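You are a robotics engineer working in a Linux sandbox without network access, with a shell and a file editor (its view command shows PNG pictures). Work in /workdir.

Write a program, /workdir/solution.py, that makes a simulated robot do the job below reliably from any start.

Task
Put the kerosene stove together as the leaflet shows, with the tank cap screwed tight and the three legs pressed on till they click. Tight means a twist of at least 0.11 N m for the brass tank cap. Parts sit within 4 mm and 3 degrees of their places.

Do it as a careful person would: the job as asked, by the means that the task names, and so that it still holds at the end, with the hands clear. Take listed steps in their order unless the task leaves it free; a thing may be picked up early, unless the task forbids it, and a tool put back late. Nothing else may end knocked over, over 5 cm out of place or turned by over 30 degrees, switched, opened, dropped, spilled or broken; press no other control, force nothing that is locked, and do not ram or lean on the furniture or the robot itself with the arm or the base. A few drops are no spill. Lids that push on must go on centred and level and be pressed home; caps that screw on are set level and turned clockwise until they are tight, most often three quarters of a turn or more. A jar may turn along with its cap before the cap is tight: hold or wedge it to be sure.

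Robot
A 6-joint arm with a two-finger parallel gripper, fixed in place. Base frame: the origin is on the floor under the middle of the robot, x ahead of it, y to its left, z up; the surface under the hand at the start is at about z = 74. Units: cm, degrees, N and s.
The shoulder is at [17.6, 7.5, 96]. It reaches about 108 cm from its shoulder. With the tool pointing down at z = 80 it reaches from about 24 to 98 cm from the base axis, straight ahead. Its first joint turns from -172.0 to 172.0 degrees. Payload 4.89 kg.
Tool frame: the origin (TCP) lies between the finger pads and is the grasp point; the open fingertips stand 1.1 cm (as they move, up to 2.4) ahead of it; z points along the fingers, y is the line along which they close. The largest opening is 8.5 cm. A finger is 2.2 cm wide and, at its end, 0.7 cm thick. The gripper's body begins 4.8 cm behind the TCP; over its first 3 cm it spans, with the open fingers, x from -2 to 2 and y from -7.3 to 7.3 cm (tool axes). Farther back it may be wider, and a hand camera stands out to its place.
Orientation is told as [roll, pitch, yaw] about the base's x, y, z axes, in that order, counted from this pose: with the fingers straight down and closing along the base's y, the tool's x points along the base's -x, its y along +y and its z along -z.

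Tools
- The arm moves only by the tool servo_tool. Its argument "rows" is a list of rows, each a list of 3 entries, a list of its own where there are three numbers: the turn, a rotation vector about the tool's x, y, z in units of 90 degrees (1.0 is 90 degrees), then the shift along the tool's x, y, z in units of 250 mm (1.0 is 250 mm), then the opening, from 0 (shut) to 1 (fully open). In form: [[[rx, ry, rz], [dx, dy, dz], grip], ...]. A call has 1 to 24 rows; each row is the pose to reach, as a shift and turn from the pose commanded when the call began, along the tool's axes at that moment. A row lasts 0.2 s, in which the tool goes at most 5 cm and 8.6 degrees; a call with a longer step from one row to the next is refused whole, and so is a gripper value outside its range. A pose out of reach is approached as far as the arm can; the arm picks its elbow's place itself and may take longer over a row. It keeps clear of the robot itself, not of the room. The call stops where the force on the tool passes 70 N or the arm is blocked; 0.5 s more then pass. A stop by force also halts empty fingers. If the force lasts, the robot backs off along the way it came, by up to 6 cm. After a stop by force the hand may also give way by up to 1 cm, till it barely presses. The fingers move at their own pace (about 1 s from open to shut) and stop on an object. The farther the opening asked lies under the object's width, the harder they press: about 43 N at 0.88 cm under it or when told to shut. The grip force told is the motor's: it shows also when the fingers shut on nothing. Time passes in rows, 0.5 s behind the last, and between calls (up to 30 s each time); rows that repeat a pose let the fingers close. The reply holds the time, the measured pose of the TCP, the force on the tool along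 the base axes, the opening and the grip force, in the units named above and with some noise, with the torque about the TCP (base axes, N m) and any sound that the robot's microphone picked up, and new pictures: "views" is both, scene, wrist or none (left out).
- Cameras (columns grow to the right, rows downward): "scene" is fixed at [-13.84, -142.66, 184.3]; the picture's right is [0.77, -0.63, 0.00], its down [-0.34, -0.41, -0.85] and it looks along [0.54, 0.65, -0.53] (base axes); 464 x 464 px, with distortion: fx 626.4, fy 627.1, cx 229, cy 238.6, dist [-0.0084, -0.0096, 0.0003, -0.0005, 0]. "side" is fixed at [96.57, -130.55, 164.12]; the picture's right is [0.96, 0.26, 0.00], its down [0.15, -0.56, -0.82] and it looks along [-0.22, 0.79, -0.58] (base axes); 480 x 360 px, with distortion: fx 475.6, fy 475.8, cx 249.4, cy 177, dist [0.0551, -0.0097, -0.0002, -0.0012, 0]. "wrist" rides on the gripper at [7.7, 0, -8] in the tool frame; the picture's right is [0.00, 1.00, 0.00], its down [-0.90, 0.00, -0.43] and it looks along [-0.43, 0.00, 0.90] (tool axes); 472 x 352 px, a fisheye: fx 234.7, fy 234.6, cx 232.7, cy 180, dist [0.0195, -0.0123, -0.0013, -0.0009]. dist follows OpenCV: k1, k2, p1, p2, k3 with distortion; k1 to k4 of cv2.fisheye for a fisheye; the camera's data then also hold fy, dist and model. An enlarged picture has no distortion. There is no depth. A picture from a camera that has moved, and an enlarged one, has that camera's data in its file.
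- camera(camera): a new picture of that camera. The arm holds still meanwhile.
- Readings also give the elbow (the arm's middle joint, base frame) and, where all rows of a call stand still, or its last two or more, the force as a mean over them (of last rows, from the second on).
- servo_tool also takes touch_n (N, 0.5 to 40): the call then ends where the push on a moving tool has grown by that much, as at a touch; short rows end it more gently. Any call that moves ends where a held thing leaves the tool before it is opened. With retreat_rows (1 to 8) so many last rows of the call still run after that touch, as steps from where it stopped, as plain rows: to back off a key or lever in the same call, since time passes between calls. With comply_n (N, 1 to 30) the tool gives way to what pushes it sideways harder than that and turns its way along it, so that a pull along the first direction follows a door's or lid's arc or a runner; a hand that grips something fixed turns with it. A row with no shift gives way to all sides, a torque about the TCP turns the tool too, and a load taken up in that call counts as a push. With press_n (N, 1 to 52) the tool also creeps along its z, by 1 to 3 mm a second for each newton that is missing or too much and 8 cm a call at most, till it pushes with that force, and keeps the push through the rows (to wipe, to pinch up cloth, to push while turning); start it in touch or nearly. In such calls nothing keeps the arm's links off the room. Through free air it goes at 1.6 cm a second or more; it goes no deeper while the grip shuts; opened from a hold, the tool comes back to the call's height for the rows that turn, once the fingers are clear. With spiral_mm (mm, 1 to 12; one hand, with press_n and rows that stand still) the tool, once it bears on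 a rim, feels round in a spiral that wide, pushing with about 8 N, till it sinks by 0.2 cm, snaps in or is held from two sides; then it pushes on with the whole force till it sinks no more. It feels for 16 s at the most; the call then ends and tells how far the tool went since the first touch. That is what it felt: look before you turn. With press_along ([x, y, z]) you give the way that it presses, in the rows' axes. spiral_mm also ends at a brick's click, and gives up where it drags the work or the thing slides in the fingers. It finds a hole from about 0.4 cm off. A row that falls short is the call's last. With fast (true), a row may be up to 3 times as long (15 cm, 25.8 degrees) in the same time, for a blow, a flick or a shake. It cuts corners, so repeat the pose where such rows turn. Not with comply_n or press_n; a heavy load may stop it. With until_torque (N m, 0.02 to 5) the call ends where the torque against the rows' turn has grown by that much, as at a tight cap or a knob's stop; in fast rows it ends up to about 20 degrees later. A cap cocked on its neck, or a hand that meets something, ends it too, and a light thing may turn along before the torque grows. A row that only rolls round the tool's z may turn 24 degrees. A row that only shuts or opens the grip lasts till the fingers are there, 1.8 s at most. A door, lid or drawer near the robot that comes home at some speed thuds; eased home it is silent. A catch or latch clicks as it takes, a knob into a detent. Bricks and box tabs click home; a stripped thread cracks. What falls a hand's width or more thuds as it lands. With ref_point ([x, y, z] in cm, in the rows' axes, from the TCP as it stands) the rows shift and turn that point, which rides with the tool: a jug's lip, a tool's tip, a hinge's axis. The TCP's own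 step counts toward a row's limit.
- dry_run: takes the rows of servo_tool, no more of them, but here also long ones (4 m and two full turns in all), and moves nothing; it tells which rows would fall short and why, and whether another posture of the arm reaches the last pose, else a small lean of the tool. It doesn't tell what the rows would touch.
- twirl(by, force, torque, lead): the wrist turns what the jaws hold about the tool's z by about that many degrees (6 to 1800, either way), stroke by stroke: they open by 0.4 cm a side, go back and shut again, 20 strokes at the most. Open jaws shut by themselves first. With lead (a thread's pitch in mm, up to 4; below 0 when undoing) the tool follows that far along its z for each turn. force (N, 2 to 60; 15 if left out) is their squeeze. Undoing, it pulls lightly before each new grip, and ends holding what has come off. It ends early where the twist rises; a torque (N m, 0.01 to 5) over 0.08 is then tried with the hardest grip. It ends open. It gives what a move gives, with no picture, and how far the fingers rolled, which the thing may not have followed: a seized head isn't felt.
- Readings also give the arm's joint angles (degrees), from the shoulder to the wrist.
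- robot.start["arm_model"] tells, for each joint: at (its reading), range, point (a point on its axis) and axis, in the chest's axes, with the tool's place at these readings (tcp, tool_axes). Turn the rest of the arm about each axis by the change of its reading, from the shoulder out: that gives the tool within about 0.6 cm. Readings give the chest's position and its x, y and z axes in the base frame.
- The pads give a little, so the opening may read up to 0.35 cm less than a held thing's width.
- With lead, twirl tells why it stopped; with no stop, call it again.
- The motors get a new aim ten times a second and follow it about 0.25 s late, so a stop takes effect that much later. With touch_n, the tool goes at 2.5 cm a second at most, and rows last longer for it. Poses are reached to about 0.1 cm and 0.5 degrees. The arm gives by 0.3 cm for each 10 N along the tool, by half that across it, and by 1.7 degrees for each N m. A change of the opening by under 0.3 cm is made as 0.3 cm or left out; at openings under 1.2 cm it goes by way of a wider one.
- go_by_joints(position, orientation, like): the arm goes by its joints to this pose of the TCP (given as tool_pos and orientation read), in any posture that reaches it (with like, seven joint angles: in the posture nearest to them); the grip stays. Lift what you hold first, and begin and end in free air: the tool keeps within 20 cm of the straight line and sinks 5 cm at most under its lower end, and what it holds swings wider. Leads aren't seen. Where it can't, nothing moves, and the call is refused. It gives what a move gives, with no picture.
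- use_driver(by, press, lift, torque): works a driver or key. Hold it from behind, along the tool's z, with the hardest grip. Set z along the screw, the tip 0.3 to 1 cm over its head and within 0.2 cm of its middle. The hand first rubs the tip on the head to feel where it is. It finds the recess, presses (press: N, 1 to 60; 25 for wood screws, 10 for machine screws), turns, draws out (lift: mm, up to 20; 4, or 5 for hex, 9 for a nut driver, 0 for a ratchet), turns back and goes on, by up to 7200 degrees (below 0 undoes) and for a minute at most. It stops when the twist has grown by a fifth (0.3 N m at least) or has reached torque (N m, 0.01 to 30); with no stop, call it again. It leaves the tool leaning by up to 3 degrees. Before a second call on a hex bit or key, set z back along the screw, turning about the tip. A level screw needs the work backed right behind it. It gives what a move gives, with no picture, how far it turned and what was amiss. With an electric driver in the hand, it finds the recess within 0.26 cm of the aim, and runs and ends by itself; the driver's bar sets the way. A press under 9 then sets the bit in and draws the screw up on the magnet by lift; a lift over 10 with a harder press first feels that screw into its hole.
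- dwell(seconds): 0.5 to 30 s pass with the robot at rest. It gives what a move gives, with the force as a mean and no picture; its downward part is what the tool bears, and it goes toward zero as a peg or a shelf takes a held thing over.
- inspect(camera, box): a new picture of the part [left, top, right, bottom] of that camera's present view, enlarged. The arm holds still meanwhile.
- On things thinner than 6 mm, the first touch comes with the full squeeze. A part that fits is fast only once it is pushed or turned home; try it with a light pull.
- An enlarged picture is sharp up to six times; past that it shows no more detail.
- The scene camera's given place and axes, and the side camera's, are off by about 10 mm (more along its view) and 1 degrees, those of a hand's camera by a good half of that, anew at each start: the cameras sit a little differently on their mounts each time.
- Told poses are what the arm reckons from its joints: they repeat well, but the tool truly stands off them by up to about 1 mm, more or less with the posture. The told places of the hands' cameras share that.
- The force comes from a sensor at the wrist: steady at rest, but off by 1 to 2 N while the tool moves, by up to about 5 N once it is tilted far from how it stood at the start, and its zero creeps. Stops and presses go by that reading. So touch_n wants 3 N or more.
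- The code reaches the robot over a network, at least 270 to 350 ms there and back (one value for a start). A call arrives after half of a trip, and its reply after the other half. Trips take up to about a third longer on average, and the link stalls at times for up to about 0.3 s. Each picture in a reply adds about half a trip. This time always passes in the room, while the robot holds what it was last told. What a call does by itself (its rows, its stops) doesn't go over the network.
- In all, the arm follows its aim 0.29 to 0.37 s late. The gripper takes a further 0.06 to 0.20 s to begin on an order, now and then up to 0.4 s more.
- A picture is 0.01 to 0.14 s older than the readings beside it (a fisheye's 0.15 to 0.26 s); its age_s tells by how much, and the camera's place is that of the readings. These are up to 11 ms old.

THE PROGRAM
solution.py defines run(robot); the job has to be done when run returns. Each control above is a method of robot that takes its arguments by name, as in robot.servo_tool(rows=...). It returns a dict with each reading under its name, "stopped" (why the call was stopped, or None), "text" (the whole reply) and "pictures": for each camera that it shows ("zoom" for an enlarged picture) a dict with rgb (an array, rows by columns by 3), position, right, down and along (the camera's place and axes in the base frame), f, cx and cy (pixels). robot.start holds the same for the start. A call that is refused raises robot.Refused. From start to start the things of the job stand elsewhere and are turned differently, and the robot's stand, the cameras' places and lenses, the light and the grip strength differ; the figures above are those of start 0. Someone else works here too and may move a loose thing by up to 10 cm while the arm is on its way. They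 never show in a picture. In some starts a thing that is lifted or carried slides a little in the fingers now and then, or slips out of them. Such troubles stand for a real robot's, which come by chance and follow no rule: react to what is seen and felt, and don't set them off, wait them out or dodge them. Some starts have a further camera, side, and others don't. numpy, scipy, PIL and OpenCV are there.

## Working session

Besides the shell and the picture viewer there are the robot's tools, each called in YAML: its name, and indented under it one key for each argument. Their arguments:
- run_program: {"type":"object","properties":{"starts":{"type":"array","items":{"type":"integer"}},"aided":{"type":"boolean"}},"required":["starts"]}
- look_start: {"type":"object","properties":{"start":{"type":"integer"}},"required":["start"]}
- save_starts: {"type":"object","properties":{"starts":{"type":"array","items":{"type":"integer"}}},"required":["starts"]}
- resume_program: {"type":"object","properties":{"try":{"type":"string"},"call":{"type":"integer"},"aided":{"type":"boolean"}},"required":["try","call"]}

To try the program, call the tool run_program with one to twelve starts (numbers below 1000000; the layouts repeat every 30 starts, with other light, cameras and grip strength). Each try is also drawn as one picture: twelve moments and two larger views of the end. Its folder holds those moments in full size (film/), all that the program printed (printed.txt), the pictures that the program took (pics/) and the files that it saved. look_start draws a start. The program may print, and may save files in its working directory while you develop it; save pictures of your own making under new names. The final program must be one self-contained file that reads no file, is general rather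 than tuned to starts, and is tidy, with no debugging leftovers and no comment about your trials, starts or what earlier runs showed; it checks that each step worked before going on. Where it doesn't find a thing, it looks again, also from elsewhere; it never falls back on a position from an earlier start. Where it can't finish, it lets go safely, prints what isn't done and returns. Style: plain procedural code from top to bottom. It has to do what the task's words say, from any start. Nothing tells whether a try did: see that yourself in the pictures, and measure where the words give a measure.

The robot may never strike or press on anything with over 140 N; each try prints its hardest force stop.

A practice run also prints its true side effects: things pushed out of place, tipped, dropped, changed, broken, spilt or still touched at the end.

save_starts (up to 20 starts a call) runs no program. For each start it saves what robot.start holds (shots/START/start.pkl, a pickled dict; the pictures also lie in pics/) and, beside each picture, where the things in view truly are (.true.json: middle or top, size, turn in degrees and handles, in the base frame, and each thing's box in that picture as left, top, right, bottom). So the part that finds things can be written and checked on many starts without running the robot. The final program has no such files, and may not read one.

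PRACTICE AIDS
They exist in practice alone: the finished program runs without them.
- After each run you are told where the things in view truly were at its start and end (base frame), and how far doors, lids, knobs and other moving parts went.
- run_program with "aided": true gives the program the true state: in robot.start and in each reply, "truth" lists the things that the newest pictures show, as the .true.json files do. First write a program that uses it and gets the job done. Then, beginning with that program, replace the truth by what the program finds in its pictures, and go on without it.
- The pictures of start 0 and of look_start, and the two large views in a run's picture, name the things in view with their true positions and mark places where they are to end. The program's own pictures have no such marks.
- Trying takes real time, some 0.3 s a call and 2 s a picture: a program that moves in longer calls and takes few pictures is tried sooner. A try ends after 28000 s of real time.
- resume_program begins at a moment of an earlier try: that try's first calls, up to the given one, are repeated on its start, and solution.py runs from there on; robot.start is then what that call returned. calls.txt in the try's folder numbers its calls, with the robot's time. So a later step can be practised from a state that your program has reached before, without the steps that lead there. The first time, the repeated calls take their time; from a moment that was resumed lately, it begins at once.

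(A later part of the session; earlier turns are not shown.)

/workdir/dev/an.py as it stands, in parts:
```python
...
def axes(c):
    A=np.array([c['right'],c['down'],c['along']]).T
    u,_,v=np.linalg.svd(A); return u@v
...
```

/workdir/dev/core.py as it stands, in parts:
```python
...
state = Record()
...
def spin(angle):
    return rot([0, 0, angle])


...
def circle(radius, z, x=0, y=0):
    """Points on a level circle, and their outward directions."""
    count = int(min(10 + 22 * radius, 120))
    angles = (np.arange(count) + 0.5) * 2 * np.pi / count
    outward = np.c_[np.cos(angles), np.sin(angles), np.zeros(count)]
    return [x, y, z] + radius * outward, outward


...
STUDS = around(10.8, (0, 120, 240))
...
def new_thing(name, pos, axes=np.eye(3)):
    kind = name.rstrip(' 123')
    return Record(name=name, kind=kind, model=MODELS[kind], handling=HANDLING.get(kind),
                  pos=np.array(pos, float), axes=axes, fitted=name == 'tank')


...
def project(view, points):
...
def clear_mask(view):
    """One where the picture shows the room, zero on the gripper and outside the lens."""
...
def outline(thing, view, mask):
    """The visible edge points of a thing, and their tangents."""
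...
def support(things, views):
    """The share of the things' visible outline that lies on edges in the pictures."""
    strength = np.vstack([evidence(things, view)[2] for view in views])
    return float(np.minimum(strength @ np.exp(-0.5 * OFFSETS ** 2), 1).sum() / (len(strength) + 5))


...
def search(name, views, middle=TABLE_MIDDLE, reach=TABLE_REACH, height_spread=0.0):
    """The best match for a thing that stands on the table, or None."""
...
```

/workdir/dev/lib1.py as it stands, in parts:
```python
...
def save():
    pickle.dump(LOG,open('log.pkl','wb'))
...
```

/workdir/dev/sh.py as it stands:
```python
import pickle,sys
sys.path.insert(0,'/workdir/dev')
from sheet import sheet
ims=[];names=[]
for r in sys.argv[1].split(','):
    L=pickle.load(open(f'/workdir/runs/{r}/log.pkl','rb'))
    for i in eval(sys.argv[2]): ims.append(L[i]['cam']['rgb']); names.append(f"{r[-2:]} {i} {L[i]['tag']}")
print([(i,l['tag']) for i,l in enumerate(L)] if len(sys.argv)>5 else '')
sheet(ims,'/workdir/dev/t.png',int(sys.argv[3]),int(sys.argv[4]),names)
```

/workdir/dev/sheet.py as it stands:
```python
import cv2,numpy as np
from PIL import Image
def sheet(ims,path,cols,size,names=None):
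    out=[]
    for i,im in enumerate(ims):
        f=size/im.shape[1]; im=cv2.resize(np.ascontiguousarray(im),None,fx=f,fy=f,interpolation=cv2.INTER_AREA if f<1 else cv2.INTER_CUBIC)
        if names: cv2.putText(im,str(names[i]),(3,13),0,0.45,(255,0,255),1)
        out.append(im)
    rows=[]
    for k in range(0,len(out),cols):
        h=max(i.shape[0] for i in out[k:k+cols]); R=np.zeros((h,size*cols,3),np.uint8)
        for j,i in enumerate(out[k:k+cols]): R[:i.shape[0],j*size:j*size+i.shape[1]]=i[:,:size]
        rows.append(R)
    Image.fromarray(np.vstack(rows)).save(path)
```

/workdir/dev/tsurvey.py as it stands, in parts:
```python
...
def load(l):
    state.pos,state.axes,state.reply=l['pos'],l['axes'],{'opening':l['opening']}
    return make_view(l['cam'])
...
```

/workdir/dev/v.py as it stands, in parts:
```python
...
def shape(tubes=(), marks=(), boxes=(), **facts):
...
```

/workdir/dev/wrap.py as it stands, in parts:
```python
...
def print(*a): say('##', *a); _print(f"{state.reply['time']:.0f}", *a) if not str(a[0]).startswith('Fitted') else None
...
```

```bash
cd /workdir; awk '$1>60' runs/024_start55/trace.txt | cut -c1-230 | head -70; cat runs/024_start55/calls.txt | sed -n 30,60p | cut -c1-200
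```

```text
  68.0   fit search cap+0 v[11] s=0.67 pos=[45.28 45.11 74.  ] d=[ 0.09 -0.24  0.  ] tilt=0.0 yaw=0.0  
  68.0 search ['cap', '', '', ''] -> cap
  68.0 choose_grasp ['cap'] -> (array([0. , 0. , 2.6]), array([30.,  0., -0.,  0.]), 5.0)
  76.8   fit confirm cap+0 v[12] s=0.60 pos=[45.26 45.17 74.  ] d=[-0.02  0.06  0.  ] tilt=0.0 yaw=0.0  
  80.6   fit confirm cap+0 v[13] s=0.58 pos=[45.24 45.23 74.  ] d=[-0.02  0.06  0.  ] tilt=0.0 yaw=0.0  
  83.5   move set_opening p=[45.29, 45.15, 76.62] o=[0.0, 0.0, 30.0] F=[-0.2, 0.4, 0.1] w=2.85  None
  85.7   fit measure_held cap+0 v[14] s=0.64 pos=[45.28 45.19 76.94] d=[-0.01  0.02 -0.03] tilt=0.1 yaw=0.0  
  91.6   carry [45. 45. 80.] [46. 40. 79.] [47. 35. 85.] [48. 29. 88.] [50. 24. 90.] [51. 19. 87.] [52. 13. 87.] [53.  8. 87.] [55.  3. 89.]
  91.6   fit measure_held cap+0 v[15] s=0.51 pos=[54.89  3.27 86.7 ] d=[-0.07  0.05  0.06] tilt=0.3 yaw=-30.0  
  91.6   fit follow_stove tank+0 v[15] s=0.64 pos=[65.19  5.07 74.  ] d=[0.01 0.04 0.  ] tilt=0.0 yaw=0.1  
  95.3   fit measure_held cap+0 v[16] s=0.59 pos=[54.91  3.18 84.5 ] d=[-0.03 -0.04  0.03] tilt=0.3 yaw=-30.0  
  95.3   fit follow_stove tank+0 v[16] s=0.62 pos=[65.17  5.04 74.  ] d=[-0.02 -0.03  0.  ] tilt=0.0 yaw=0.2  
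  95.3   fit measure_held cap+0 v[16, 17] s=0.57 pos=[54.94  3.21 84.49] d=[ 0.03  0.03 -0.01] tilt=0.4 yaw=-30.0  
  95.3   fit line_up tank+0 v[17] s=0.48 pos=[65.2   5.08 74.  ] d=[0.03 0.04 0.  ] tilt=0.0 yaw=0.2  
 101.2   move lower_till_touch p=[55.0, 3.18, 84.12] o=[0.2, 0.3, 0.0] F=[0.0, -0.2, -0.7] w=2.85  stopped in row 8: the force on the tool changed by as much a
 101.2   fit measure_held cap+0 v[18] s=0.56 pos=[54.94  3.24 81.59] d=[ 0.02 -0.01  0.03] tilt=0.4 yaw=-30.0  
 101.2 gap_over_seat ['cap'] -> 0.7375384620527541
 120.0   move set_on_seat p=[54.83, 3.16, 83.38] o=[0.1, 0.1, -0.6] F=[4.2, 0.1, 4.5] w=2.85  None
 120.0   fit measure_held cap+0 v[19] s=0.60 pos=[54.72  3.21 80.92] d=[-0.05 -0.01  0.07] tilt=0.8 yaw=-30.6  
 120.0 gap_over_seat ['cap'] -> 0.06591529783986516
 123.3   move screw_tight p=[54.62, 3.13, 83.3] o=[-0.2, 0.0, -119.1] F=[-2.8, -1.9, 3.5] w=2.85  None
 123.3   twirl {'by': 400, 'force': 30, 'torque': 0.17, 'lead': 2} time: 153.6 | tool_pos: [54.71, 3.26, 83.2] | orientation: [-0.1, 0.1, -159.1] | contact_force: [0.2, 0.9, -0.5] | mean force: [0.18, 0.75, -0.81] | wrist_torque: 
 153.6   twirl {'by': 400, 'force': 30, 'torque': 0.17, 'lead': 2} time: 190.6 | tool_pos: [54.69, 3.24, 83.11] | orientation: [0.5, 0.4, -5.7] | contact_force: [0.4, 0.3, -0.3] | mean force: [0.28, 0.26, -0.27] | wrist_torque: [-
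 192.6   move set_opening p=[54.69, 3.24, 83.11] o=[0.5, 0.4, -5.7] F=[0.4, 0.2, -0.2] w=4.98  None
 194.3   fit screw_tight tank+0 v[20] s=0.67 pos=[65.18  4.35 74.  ] d=[ 0.23 -0.74  0.  ] tilt=0.0 yaw=-4.3  
 194.3 screw_tight [] -> None
 194.3 ## Fitted the cap.
 198.9   fit search narrow sleeve+0 v[21] s=0.56 pos=[ 44.59 -25.24  74.  ] d=[0.03 0.06 0.  ] tilt=0.0 yaw=-0.0  
 198.9 search ['narrow sleeve', '', '', ''] -> narrow sleeve
 198.9 choose_grasp ['narrow sleeve'] -> (array([0.  , 0.  , 4.51]), array([-45.,   0.,  -0.,   0.]), 8.5)
 206.7   fit confirm narrow sleeve+0 v[22] s=0.62 pos=[ 44.61 -25.25  74.  ] d=[ 0.01 -0.01  0.  ] tilt=0.0 yaw=0.0  
 210.6   fit confirm narrow sleeve+0 v[23] s=0.53 pos=[ 44.64 -25.24  74.  ] d=[0.03 0.01 0.  ] tilt=0.0 yaw=0.0  
 213.2   move set_opening p=[44.62, -25.24, 78.54] o=[-0.2, -0.2, -44.9] F=[0.3, 0.3, 0.0] w=7.18  None
 215.5   fit measure_held narrow sleeve+0 v[24] s=0.58 pos=[ 44.69 -25.21  77.  ] d=[0.08 0.06 0.02] tilt=0.2 yaw=-0.1  
 220.6   carry [ 45. -25.  82.] [ 47. -22.  81.] [ 50. -18.  81.] [ 52. -14.  81.] [ 55. -10.  86.] [57. -7. 91.] [60. -3. 91.] [63.  1. 91.] [65.  4. 91.]
 220.6   fit measure_held narrow sleeve+0 v[25] s=0.14 pos=[65.36  4.54 87.5 ] d=[0.14 0.12 0.73] tilt=1.2 yaw=44.7  
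 220.6   fit measure_held narrow sleeve+0 v[25] s=0.12 pos=[65.73  4.39 86.95] d=[ 0.51 -0.02  0.18] tilt=2.8 yaw=44.8  
 225.1   carry [65.  4. 91.] [63.  1. 91.] [62. -2. 91.] [60. -5. 91.] [58. -8. 91.] [ 56. -11.  86.] [ 55. -14.  83.] [ 53. -17.  81.] [ 51. -20.  81.]
 226.4   move lower_till_touch p=[51.18, -20.04, 81.02] o=[0.2, -0.1, -29.9] F=[0.2, 0.6, -0.9] w=7.18  stopped in row 1: the force on the tool changed by as much a
 229.6   move set_opening p=[51.21, -20.06, 81.17] o=[-0.3, 0.1, -29.9] F=[0.1, 0.7, -0.6] w=8.47  None
 231.2 put_on_table [] -> None
 231.2 ## Again: the narrow sleeve has shifted too far in the fingers.
 235.3   fit search narrow sleeve+0 v[26] s=0.28 pos=[ 50.94 -20.25  74.  ] d=[0.04 0.05 0.  ] tilt=0.0 yaw=-0.0  
 235.3 search ['narrow sleeve', '', '', ''] -> None
 239.1   fit search narrow sleeve+0 v[27] s=0.27 pos=[ 50.62 -20.66  74.  ] d=[-0.28 -0.01  0.  ] tilt=0.0 yaw=-0.0  
 239.1 search ['narrow sleeve', '', '', ''] -> None
 244.6   fit search narrow sleeve+0 v[28] s=0.36 pos=[ 51.49 -19.75  74.  ] d=[0.24 0.21 0.  ] tilt=0.0 yaw=0.0  
 244.6 search ['narrow sleeve', '', '', ''] -> narrow sleeve
 244.6 choose_grasp ['narrow sleeve'] -> (array([0.  , 0.  , 4.51]), array([-30.,   0.,  -0.,   0.]), 8.5)
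 253.7   fit confirm narrow sleeve+0 v[29] s=0.23 pos=[ 51.22 -20.22  74.  ] d=[-0.27 -0.48  0.  ] tilt=0.0 yaw=-0.0  
 256.3 ## Again: the narrow sleeve is no longer where it was seen.
 260.4   fit search narrow sleeve+0 v[30] s=0.29 pos=[ 50.81 -20.25  74.  ] d=[0.02 0.19 0.  ] tilt=0.0 yaw=-0.0  
 260.4 search ['narrow sleeve', '', '', ''] -> None
 264.1   fit search narrow sleeve+0 v[31] s=0.25 pos=[ 50.56 -20.67  74.  ] d=[-0.23 -0.23  0.  ] tilt=0.0 yaw=-0.0  
 264.1 search ['narrow sleeve', '', '', ''] -> None
 269.6   fit search narrow sleeve+0 v[32] s=0.35 pos=[ 51.49 -19.77  74.  ] d=[0.35 0.33 0.  ] tilt=0.0 yaw=0.0  
 269.6 search ['narrow sleeve', '', '', ''] -> narrow sleeve
 269.6 choose_grasp ['narrow sleeve'] -> (array([0.  , 0.  , 4.51]), array([-30.,   0.,  -0.,   0.]), 8.5)
 278.9   fit confirm narrow sleeve+0 v[33] s=0.23 pos=[ 51.2  -20.24  74.  ] d=[-0.29 -0.48  0.  ] tilt=0.0 yaw=-0.0  
 281.2 ## Again: the narrow sleeve is no longer where it was seen.
 285.3   fit search narrow sleeve+0 v[34] s=0.29 pos=[ 50.83 -20.31  74.  ] d=[0.04 0.16 0.  ] tilt=0.0 yaw=-0.0  
 285.3 search ['narrow sleeve', '', '', ''] -> None
 289.1   fit search narrow sleeve+0 v[35] s=0.26 pos=[ 50.54 -20.57  74.  ] d=[-0.24 -0.1   0.  ] tilt=0.0 yaw=-0.0  
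 289.1 search ['narrow sleeve', '', '', ''] -> None
 294.7   fit search narrow sleeve+0 v[36] s=0.34 pos=[ 51.47 -19.75  74.  ] d=[0.33 0.01 0.  ] tilt=0.0 yaw=0.0  
 294.7 search ['narrow sleeve', '', '', ''] -> narrow sleeve
 294.7 choose_grasp ['narrow sleeve'] -> (array([0.  , 0.  , 4.51]), array([-30.,   0.,  -0.,   0.]), 8.5)
 303.9   fit confirm narrow sleeve+0 v[37] s=0.23 pos=[ 51.21 -20.23  74.  ] d=[-0.25 -0.47  0.  ] tilt=0.0 yaw=-0.0  
 306.4 ## Again: the narrow sleeve is no longer where it was seen.
 310.6   fit search narrow sleeve+0 v[38] s=0.29 pos=[ 51.15 -20.21  74.  ] d=[0.04 0.24 0.  ] tilt=0.0 yaw=0.0  
30 81.0 s camera
31 83.5 s servo_tool
32 85.7 s servo_tool
33 86.1 s camera
34 91.6 s servo_tool
35 92.0 s camera
36 93.4 s servo_tool
37 95.3 s servo_tool
38 95.8 s camera
39 96.5 s inspect
40 98.6 s servo_tool
41 101.2 s servo_tool
42 101.6 s camera
43 120.0 s servo_tool
44 120.5 s camera
45 123.3 s servo_tool
46 153.6 s twirl
47 190.6 s twirl
48 192.6 s servo_tool
49 194.3 s servo_tool
50 194.7 s camera
51 196.4 s servo_tool
52 198.9 s servo_tool
53 199.3 s camera
54 201.1 s servo_tool
55 206.7 s servo_tool
56 207.1 s camera
57 210.6 s servo_tool
58 211.0 s camera
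59 213.2 s servo_tool
60 215.5 s servo_tool
```

```bash
cd /workdir; awk '$1>495 && $1<616' runs/024_start44/trace.txt | cut -c1-200 | head -70
```

```text
 495.9   fit follow_stove tank+8 v[74] s=0.76 pos=[66.9  -1.85 74.  ] d=[ 0.03 -0.11  0.  ] tilt=0.0 yaw=-6.2  
 499.5   fit follow_stove tank+8 v[75] s=0.75 pos=[66.89 -1.84 74.  ] d=[-0.01  0.    0.  ] tilt=0.0 yaw=-6.2  
 499.5   fit views_of_stove tank+4 v[74, 75] s=0.67 pos=[66.91 -1.87 74.  ] d=[ 0.02 -0.03  0.  ] tilt=0.0 yaw=-6.2  
 499.5   fit is_in_place spreader+0 v[74, 75] s=0.82 pos=[66.89 -1.85 89.35] d=[-0.04 -0.04 -0.05] tilt=4.3 yaw=59.2  
 499.5   fit is_in_place spreader+0 v[74, 75] s=0.85 pos=[66.9 -1.8 89.4] d=[-0.04  0.01  0.  ] tilt=0.0 yaw=59.3  
 499.5 is_in_place ['spreader', ''] -> True
 499.5   fit is_in_place wide sleeve+0 v[74, 75] s=0.88 pos=[66.8  -1.8  83.48] d=[-0.03  0.01  0.08] tilt=0.4 yaw=59.6  
 499.5   fit is_in_place wide sleeve+0 v[74, 75] s=0.89 pos=[66.84 -1.81 83.4 ] d=[0.01 0.01 0.  ] tilt=0.0 yaw=59.6  
 499.5 is_in_place ['wide sleeve', ''] -> True
 499.5   fit is_in_place jacket+0 v[74, 75] s=0.77 pos=[67.08 -1.84 83.42] d=[0.13 0.04 0.02] tilt=0.9 yaw=44.6  
 499.5   fit is_in_place jacket+0 v[74, 75] s=0.76 pos=[66.95 -1.87 83.4 ] d=[0.   0.01 0.  ] tilt=0.0 yaw=44.6  
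 499.5 is_in_place ['jacket', ''] -> True
 499.5   fit is_in_place leg 1+0 v[74, 75] s=0.58 pos=[77.8  -3.07 78.47] d=[ 0.16 -0.02 -0.53] tilt=0.5 yaw=0.1  
 499.5   fit is_in_place leg 1+0 v[74, 75] s=0.55 pos=[77.68 -3.05 79.  ] d=[ 0.03 -0.01  0.  ] tilt=0.0 yaw=0.1  
 499.5 is_in_place ['leg 1', ''] -> True
 499.5   fit is_in_place leg 2+0 v[74, 75] s=0.64 pos=[62.54  8.03 78.53] d=[-0.02  0.02 -0.47] tilt=0.9 yaw=0.3  
 499.5   fit is_in_place leg 2+0 v[74, 75] s=0.63 pos=[62.55  8.04 79.  ] d=[-0.01  0.03  0.  ] tilt=0.0 yaw=0.3  
 499.5 is_in_place ['leg 2', ''] -> True
 499.5   fit is_in_place leg 3+0 v[74, 75] s=0.70 pos=[ 60.49 -10.65  78.74] d=[-0.04 -0.07 -0.26] tilt=0.3 yaw=-0.3  
 499.5   fit is_in_place leg 3+0 v[74, 75] s=0.69 pos=[ 60.51 -10.61  79.  ] d=[-0.02 -0.03  0.  ] tilt=0.0 yaw=-0.3  
 499.5 is_in_place ['leg 3', ''] -> True
 503.7   fit search top ring+0 v[76] s=0.65 pos=[72.95 37.14 74.  ] d=[0.06 0.07 0.  ] tilt=0.0 yaw=0.0  
 503.7   fit search top ring+0 v[76] s=0.73 pos=[72.95 37.13 74.  ] d=[ 0. -0.  0.] tilt=0.0 yaw=97.4  
 503.7 search ['top ring', '', '', ''] -> top ring
 503.7 choose_grasp ['top ring'] -> (array([ 6.82, -0.6 ,  2.98]), array([ 2.42,  0.  , -0.  ,  0.  ]), 1.8)
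 514.2   fit confirm top ring+0 v[77] s=0.65 pos=[72.95 37.12 74.  ] d=[ 0.   -0.01  0.  ] tilt=0.0 yaw=97.6  
 517.8   fit confirm top ring+0 v[78] s=0.59 pos=[72.97 37.13 74.  ] d=[0.02 0.01 0.  ] tilt=0.0 yaw=97.1  
 520.2   move set_opening p=[72.56, 43.93, 76.98] o=[0.2, 0.4, 2.6] F=[-0.2, 0.2, 0.5] w=0.4  None
 522.3   fit measure_held top ring+0 v[79] s=0.57 pos=[73.03 37.08 76.85] d=[ 0.04 -0.11 -0.13] tilt=1.0 yaw=97.1  
 528.1   carry [73. 44. 80.] [73. 39. 80.] [72. 34. 87.] [71. 29. 97.] [70. 24. 99.] [68. 19. 99.] [67. 14. 99.] [66. 10. 99.] [64.  5. 99.]
 528.1   fit measure_held top ring+0 v[80] s=0.58 pos=[66.85 -1.97 95.46] d=[-0.01 -0.03 -0.12] tilt=0.8 yaw=112.5  
 528.1   fit follow_stove tank+8 v[80] s=0.69 pos=[66.93 -1.88 74.  ] d=[ 0.02 -0.01  0.  ] tilt=0.0 yaw=-6.2  
 534.6   move lower_till_touch p=[64.32, 4.65, 96.49] o=[-1.3, 0.0, 20.7] F=[-0.6, 0.1, -2.5] w=0.33  stopped in row 7: the force on the tool changed by as much a
 534.6   fit measure_held top ring+0 v[81] s=0.59 pos=[66.92 -1.87 93.36] d=[-0.03  0.03 -0.06] tilt=0.0 yaw=113.7  
 534.6 gap_over_seat ['top ring'] -> 1.1569647882470662
 541.2   fit measure_held top ring+0 v[82] s=0.57 pos=[66.85 -1.91 94.67] d=[ 0.01 -0.01  0.04] tilt=0.1 yaw=113.7  
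 541.2   fit follow_stove tank+8 v[82] s=0.69 pos=[66.92 -1.86 74.  ] d=[-0.02  0.02  0.  ] tilt=0.0 yaw=-6.2  
 547.4   move lower_till_touch p=[64.33, 4.72, 96.45] o=[-1.3, 0.0, 20.7] F=[0.4, -0.5, -1.6] w=0.33  stopped in row 7: the force on the tool changed by as much a
 547.4   fit measure_held top ring+0 v[83] s=0.58 pos=[66.97 -1.79 93.36] d=[0.03 0.02 0.  ] tilt=0.0 yaw=113.7  
 547.4 gap_over_seat ['top ring'] -> 1.1579463355959376
 554.0   fit measure_held top ring+0 v[84] s=0.58 pos=[66.81 -1.91 94.71] d=[-0.02 -0.02 -0.04] tilt=0.2 yaw=113.7  
 554.0   fit follow_stove tank+8 v[84] s=0.70 pos=[66.94 -1.87 74.  ] d=[ 0.02 -0.01  0.  ] tilt=0.0 yaw=-6.2  
 559.0   move lower_till_touch p=[64.14, 4.65, 96.46] o=[-1.2, -0.2, 21.8] F=[-0.6, -0.3, -1.3] w=0.33  stopped in row 7: the force on the tool changed by as much a
 559.0   fit measure_held top ring+0 v[85] s=0.57 pos=[66.9  -1.84 93.37] d=[ 0.   -0.02  0.05] tilt=0.1 yaw=114.8  
 559.0 gap_over_seat ['top ring'] -> 1.166622280460345
 565.7   fit measure_held top ring+0 v[86] s=0.57 pos=[66.93 -1.79 94.66] d=[ 0.02  0.02 -0.03] tilt=0.0 yaw=113.9  
 565.7   fit follow_stove tank+8 v[86] s=0.69 pos=[66.94 -1.85 74.  ] d=[-0.    0.02  0.  ] tilt=0.0 yaw=-6.2  
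 571.9   move lower_till_touch p=[64.38, 4.73, 96.45] o=[-1.3, 0.0, 19.7] F=[-0.1, -0.6, -1.2] w=0.33  stopped in row 7: the force on the tool changed by as much a
 571.9   fit measure_held top ring+0 v[87] s=0.57 pos=[66.92 -1.86 93.35] d=[ 0.01 -0.01  0.02] tilt=0.1 yaw=112.9  
 571.9 gap_over_seat ['top ring'] -> 1.1539636967302016
 573.9 ## Again: the top ring does not go down onto its seat.
 575.0   carry [64.  5. 99.] [64.  5. 99.] [64.  5. 99.] [64.  5. 99.] [64.  5. 99.] [64.  5. 99.] [64.  5. 99.] [64.  5. 99.] [64.  5. 99.]
 575.0   fit measure_held top ring+0 v[88] s=0.57 pos=[66.93 -1.99 95.68] d=[-0.05  0.03 -0.03] tilt=0.2 yaw=113.6  
 575.0   fit follow_stove tank+8 v[88] s=0.68 pos=[66.89 -1.85 74.  ] d=[-0.05 -0.    0.  ] tilt=0.0 yaw=-6.2  
 581.7   move lower_till_touch p=[64.24, 4.68, 96.49] o=[-1.2, -0.2, 20.6] F=[0.7, -0.7, -1.4] w=0.33  stopped in row 7: the force on the tool changed by as much a
 581.7   fit measure_held top ring+0 v[89] s=0.58 pos=[66.86 -1.85 93.36] d=[ 0.01 -0.02  0.01] tilt=0.1 yaw=113.6  
 581.7 gap_over_seat ['top ring'] -> 1.16063622712673
 587.2   fit measure_held top ring+0 v[90] s=0.57 pos=[66.83 -1.86 94.63] d=[-0.01 -0.01  0.03] tilt=0.1 yaw=113.6  
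 587.2   fit follow_stove tank+8 v[90] s=0.69 pos=[66.93 -1.87 74.  ] d=[ 0.03 -0.02  0.  ] tilt=0.0 yaw=-6.2  
 593.4   move lower_till_touch p=[64.34, 4.66, 96.46] o=[-1.1, 0.0, 21.1] F=[-0.6, -0.7, -2.1] w=0.33  stopped in row 7: the force on the tool changed by as much a
 593.4   fit measure_held top ring+0 v[91] s=0.58 pos=[67.01 -1.85 93.34] d=[ 0.02 -0.   -0.01] tilt=0.1 yaw=114.0  
 593.4 gap_over_seat ['top ring'] -> 1.1437250749325898
 598.9   fit measure_held top ring+0 v[92] s=0.57 pos=[66.87 -1.88 94.72] d=[-0.02  0.01  0.02] tilt=0.2 yaw=113.6  
 598.9   fit follow_stove tank+8 v[92] s=0.70 pos=[66.94 -1.87 74.  ] d=[0.01 0.   0.  ] tilt=0.0 yaw=-6.2  
 603.3   move lower_till_touch p=[64.23, 4.61, 96.47] o=[-1.3, 0.3, 22.1] F=[-0.1, -0.4, -1.0] w=0.33  stopped in row 7: the force on the tool changed by as much a
 603.3   fit measure_held top ring+0 v[93] s=0.57 pos=[66.99 -1.85 93.36] d=[ 0.01  0.01 -0.04] tilt=0.2 yaw=115.2  
 603.3 gap_over_seat ['top ring'] -> 1.1644060812227508
 607.8   fit measure_held top ring+0 v[94] s=0.57 pos=[66.96 -1.92 94.71] d=[ 0.01 -0.05 -0.01] tilt=0.1 yaw=113.6  
 607.8   fit follow_stove tank+8 v[94] s=0.70 pos=[66.95 -1.89 74.  ] d=[ 0.02 -0.02  0.  ] tilt=0.0 yaw=-6.2  
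 611.9   move lower_till_touch p=[64.47, 4.73, 96.48] o=[-1.3, -0.2, 19.6] F=[-0.8, -0.9, -1.4] w=0.33  stopped in row 7: the force on the tool changed by as much a
```

```bash
cd /workdir; python3 dev/sh.py 024_start55 "[24,25,26,29]" 4 470; cp dev/t.png dev/t1.png; python3 dev/sh.py 024_start44 "[74,75,80,81]" 4 470; python3 - <<'E'
from PIL import Image
a=Image.open('/workdir/dev/t1.png');b=Image.open('/workdir/dev/t.png')
c=Image.new('RGB',(a.width,a.height+b.height));c.paste(a,(0,0));c.paste(b,(0,a.height));c.save('/workdir/dev/t.png')
E
grep -h "gap_over_seat \['top ring\|gap_over_seat \['leg" runs/024*/trace.txt | awk '{print $(NF-3),$(NF-2),substr($NF,1,5)}' | tr '\n' ';'; sed -n 60,72p runs/024_start55/calls.txt
```

```text
['leg 1'] 0.000;['leg 2'] 0.078;['leg 3'] 0.026;['top ring'] 0.317;['leg 1'] -0.15;['leg 2'] 1.388;['leg 2'] 0.115;['leg 3'] 0.149;['top ring'] 0.374;['leg 1'] -0.07;['leg 2'] 1.446;['leg 2'] 0.245;['leg 3'] 0.051;['top ring'] 0.394;['leg 1'] 0.040;['leg 2'] 0.184;['leg 3'] 0.047;['top ring'] 0.269;['leg 1'] 0.030;['leg 2'] 0.027;['leg 3'] 1.346;['leg 3'] 0.182;['top ring'] 0.393;['leg 1'] -0.19;['leg 2'] 0.198;['leg 3'] -0.00;['top ring'] 1.156;['top ring'] 1.157;['top ring'] 1.166;['top ring'] 1.153;['top ring'] 1.160;['top ring'] 1.143;['top ring'] 1.164;['top ring'] 1.164;['top ring'] 1.166;['top ring'] 1.182;['top ring'] 1.159;['top ring'] 1.174;['top ring'] 1.148;['top ring'] 1.167;['top ring'] 1.157;['top ring'] 1.166;['top ring'] 1.164;['top ring'] 1.148;['top ring'] 1.162;['top ring'] 1.156;['top ring'] 1.173;['top ring'] 1.155;['top ring'] 1.154;['top ring'] 1.174;['top ring'] 1.161;['top ring'] 1.154;['top ring'] 1.182;['top ring'] 1.149;['leg 1'] -0.17;['leg 2'] 0.033;['leg 3'] 0.021;['top ring'] -0.07;['leg 1'] -0.21;['leg 2']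 0.422;['leg 2'] 0.428;['leg 2'] 1.919;['leg 2'] 0.486;['leg 2'] 1.594;['leg 2'] 0.402;['leg 2'] 1.536;['leg 2'] 0.435;['leg 2'] 1.778;['leg 2'] 0.394;['leg 3'] -0.00;['top ring'] 0.359;['leg 1'] -0.02;['leg 2'] 0.896;['leg 2'] 0.115;['leg 3'] -0.00;['top ring'] 0.088;60 215.5 s servo_tool
61 215.9 s camera
62 220.6 s servo_tool
63 221.0 s camera
64 225.1 s servo_tool
65 226.4 s servo_tool
66 227.7 s servo_tool
67 229.6 s servo_tool
68 231.2 s servo_tool
69 232.9 s servo_tool
70 234.1 s servo_tool
71 235.3 s servo_tool
72 235.8 s camera
```

View /workdir/dev/t.png

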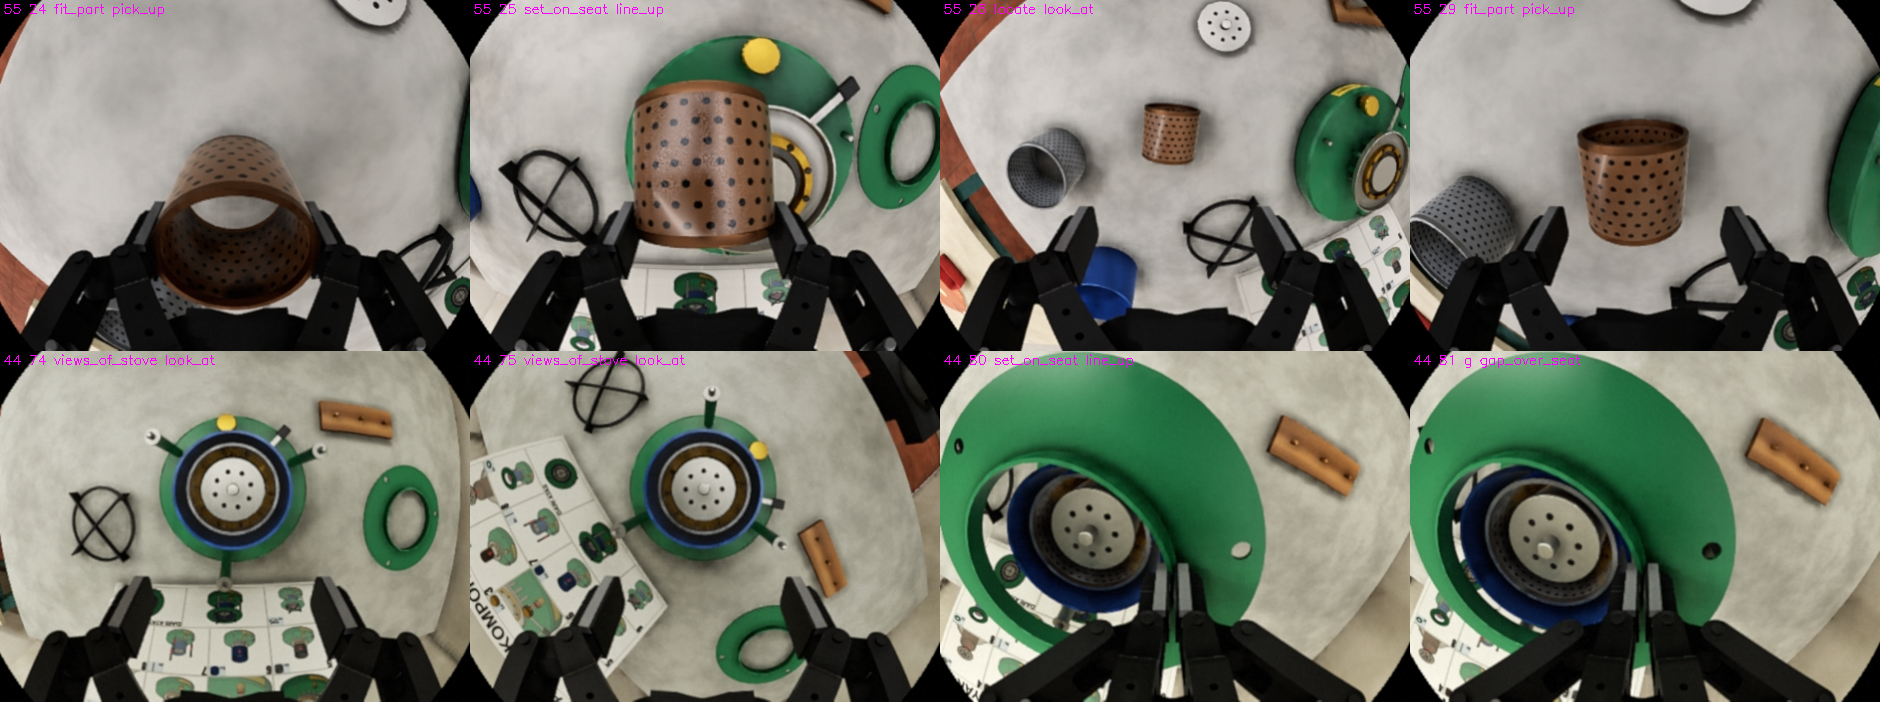

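```bash
cd /workdir; cat > dev/ovl.py <<'E'
import sys,pickle,numpy as np,cv2
sys.argv,args=sys.argv[:1],sys.argv[1:]
src=open('/workdir/dev/tsurvey.py').read().split("if __name__")[0]; exec(src)
def setup(l):
    vars(state).update(things={},pegged={},mount=l['mount'],held=None)
    for n,(p,a,f) in l['things'].items():
        state.things[n]=new_thing(n,p,a); state.things[n].fitted=f
def draw(l,things,centre=None,half=60,size=440,dots=True):
    v=load(l); im=l['cam']['rgb']
    c=project(v,np.array(centre)) if centre is not None else np.array(im.shape[1::-1])/2
    if centre is None: half=im.shape[1]/2
    k=size/2/half
    M=np.array([[k,0,size/2-k*c[0]],[0,k,size/2-k*c[1]]])
    o=cv2.warpAffine(im,M,(size,size),flags=cv2.INTER_CUBIC)
    for t in things if dots else []:
        for p in project(v,outline(t,v,clear_mask(v))[0]) if len(outline(t,v,clear_mask(v))[0]) else []:
            cv2.circle(o,tuple(np.round(M@[*p,1]).astype(int)),1,(255,0,255),-1)
    return o
def grid(ims,cols,path='/workdir/dev/t.png'):
    ims=list(ims)
    while len(ims)%cols: ims.append(ims[0]*0)
    cv2.imwrite(path,np.vstack([np.hstack(ims[i:i+cols]) for i in range(0,len(ims),cols)])[...,::-1])
E
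cat > dev/r1.py <<'E'
exec(open('/workdir/dev/ovl.py').read())
L=pickle.load(open('/workdir/runs/024_start44/log.pkl','rb')); ims=[]
for i in (81,85,87,91):
    l=L[i]; setup(l); r=state.things['top ring']; print(l['mount'])
    for h in STUDS:
        p=r.pos+r.axes@[*h,0.15]; px=project(load(l),p)
        if 0<px[0]<472 and 0<px[1]<300: ims.append(draw(l,[r],p,25,330,i==91))
grid(ims,4)
E
python3 dev/r1.py; grep -h "fit measure_held" runs/02[1-4]*/trace.txt | python3 -c "
import sys,re
for l in sys.stdin:
    m=re.search(r'measure_held (.*?)\+0.* s=(\S+).* d=\[(.*?)\] tilt=(\S+)',l); d=[float(x) for x in m[3].split()]
    if abs(d[2])>0.45 or abs(d[0])>0.5 or abs(d[1])>.5: print(l.split()[0],m[1],m[2],d,m[4])
" | head -50; grep -n "53[0-9]\.[0-9] s" runs/024_start44/calls.txt
```

```text
[ 0.   -0.11 -0.09 -0.23 -0.12 -0.25]
[ 0.   -0.11 -0.09 -0.23 -0.12 -0.25]
[ 0.   -0.11 -0.09 -0.23 -0.12 -0.25]
[ 0.   -0.11 -0.09 -0.23 -0.12 -0.25]
89.0 cap 0.58 [-0.1, -0.08, -0.66] 0.5
448.5 leg 1 0.59 [0.14, 0.13, -0.61] 0.3
596.4 pan support 0.58 [0.02, -0.07, -0.64] 0.1
216.0 jacket 0.71 [0.01, -0.17, -0.59] 0.8
390.5 leg 1 0.58 [0.02, 0.03, -0.46] 0.5
507.2 leg 3 0.52 [0.03, -0.01, -0.59] 0.6
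611.3 pan support 0.59 [0.05, -0.04, -0.73] 0.2
222.4 narrow sleeve 0.67 [-0.01, -0.03, -0.66] 0.4
270.5 wide sleeve 0.69 [-0.01, -0.12, -0.55] 0.5
314.6 wide sleeve 0.70 [-0.06, 0.12, -0.66] 0.6
400.9 leg 1 0.51 [-0.07, 0.04, -0.63] 0.6
440.6 leg 2 0.33 [0.39, -0.51, 0.12] 2.8
220.6 narrow sleeve 0.14 [0.14, 0.12, 0.73] 1.2
220.6 narrow sleeve 0.12 [0.51, -0.02, 0.18] 2.8
243:243 530.3 s servo_tool
244:244 531.4 s servo_tool
245:245 532.5 s servo_tool
246:246 534.6 s servo_tool
247:247 534.9 s camera
248:248 536.6 s servo_tool
249:249 537.7 s servo_tool
250:250 538.8 s servo_tool
251:251 539.9 s servo_tool
```

View /workdir/dev/t.png

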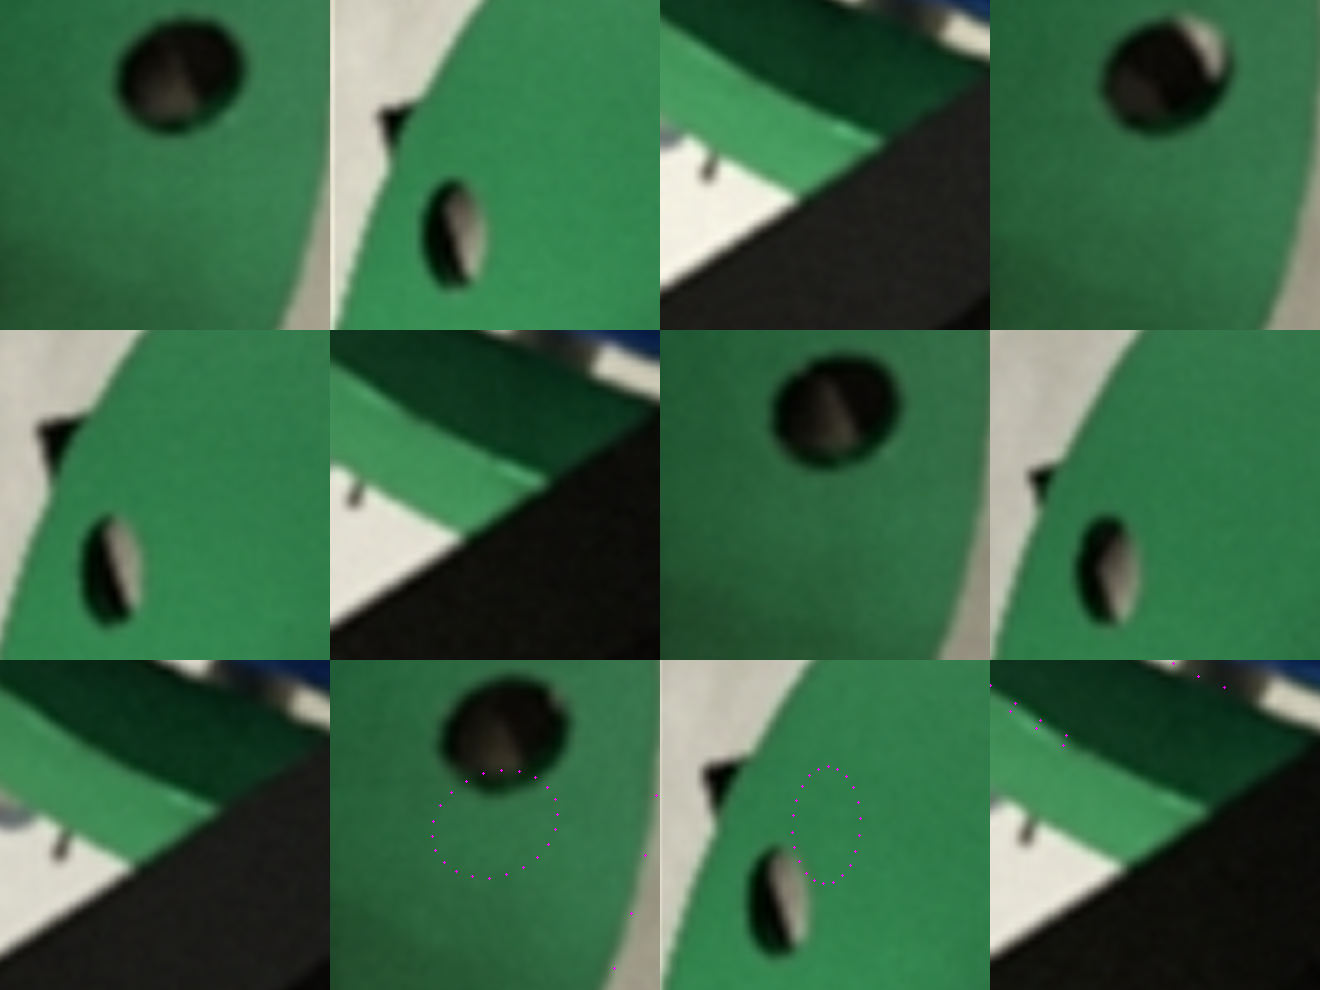

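```bash
cd /workdir; cat > dev/r1.py <<'E'
exec(open('/workdir/dev/ovl.py').read())
L=pickle.load(open('/workdir/runs/024_start44/log.pkl','rb')); ims=[]
for i in (76,77,78,79):
    l=L[i]; setup(L[max(i,77)]); r=state.things['top ring']
    ims.append(draw(l,[r],size=800)[100:700])
    v=load(l); out=[]
    for k in range(-10,11,1):
        t=new_thing('top ring',r.pos,r.axes@spin(k)); out.append(round(support([t],[v]),3))
    print(i,out)
grid(ims,2)
E
python3 dev/r1.py; grep -h "fit search top ring\|confirm top ring\|held top ring" runs/024_start3[379]/trace.txt runs/024_start4[126]/trace.txt| awk '{print $3,$NF}' | tr '\n' ' '
```

```text
76 [0.651, 0.651, 0.648, 0.653, 0.657, 0.654, 0.655, 0.656, 0.662, 0.699, 0.727, 0.697, 0.665, 0.654, 0.649, 0.656, 0.657, 0.649, 0.651, 0.651, 0.648]
77 [0.575, 0.572, 0.577, 0.576, 0.577, 0.583, 0.576, 0.575, 0.594, 0.62, 0.649, 0.635, 0.603, 0.591, 0.599, 0.604, 0.601, 0.605, 0.601, 0.597, 0.603]
78 [0.541, 0.546, 0.54, 0.543, 0.549, 0.544, 0.541, 0.548, 0.546, 0.578, 0.592, 0.567, 0.544, 0.548, 0.545, 0.548, 0.552, 0.543, 0.542, 0.548, 0.539]
79 [0.287, 0.284, 0.283, 0.289, 0.29, 0.288, 0.289, 0.288, 0.289, 0.313, 0.342, 0.334, 0.306, 0.289, 0.284, 0.294, 0.291, 0.287, 0.288, 0.284, 0.283]
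search yaw=0.0 search yaw=7.3 search yaw=0.0 search yaw=7.5 confirm yaw=7.3 confirm yaw=7.1 measure_held yaw=6.4 measure_held yaw=-3.2 measure_held yaw=-3.6 search yaw=0.0 search yaw=16.0 search yaw=0.0 search yaw=15.9 confirm yaw=16.0 confirm yaw=16.4 measure_held yaw=16.7 measure_held yaw=-0.2 measure_held yaw=-0.5 search yaw=0.0 search yaw=13.6 search yaw=0.0 search yaw=13.6 confirm yaw=13.7 confirm yaw=14.1 measure_held yaw=15.4 measure_held yaw=-5.1 measure_held yaw=-4.9 search yaw=0.0 search yaw=8.6 search yaw=0.0 search yaw=8.8 confirm yaw=8.7 confirm yaw=8.2 measure_held yaw=8.9 search yaw=0.0 search yaw=8.5 confirm yaw=8.6 confirm yaw=8.3 measure_held yaw=8.8 measure_held yaw=-2.0 measure_held yaw=-2.0 search yaw=0.0 search yaw=18.9 search yaw=0.0 search yaw=19.0 confirm yaw=19.2 confirm yaw=19.4 measure_held yaw=19.4 measure_held yaw=-3.4 measure_held yaw=-3.3 search yaw=0.0 search yaw=16.5 search yaw=0.0 search yaw=16.6 confirm yaw=16.7 confirm yaw=16.9 measure_held yaw=14.9 measure_held yaw=1.2 measure_held yaw=0.8 measure_held yaw=1.1 
```

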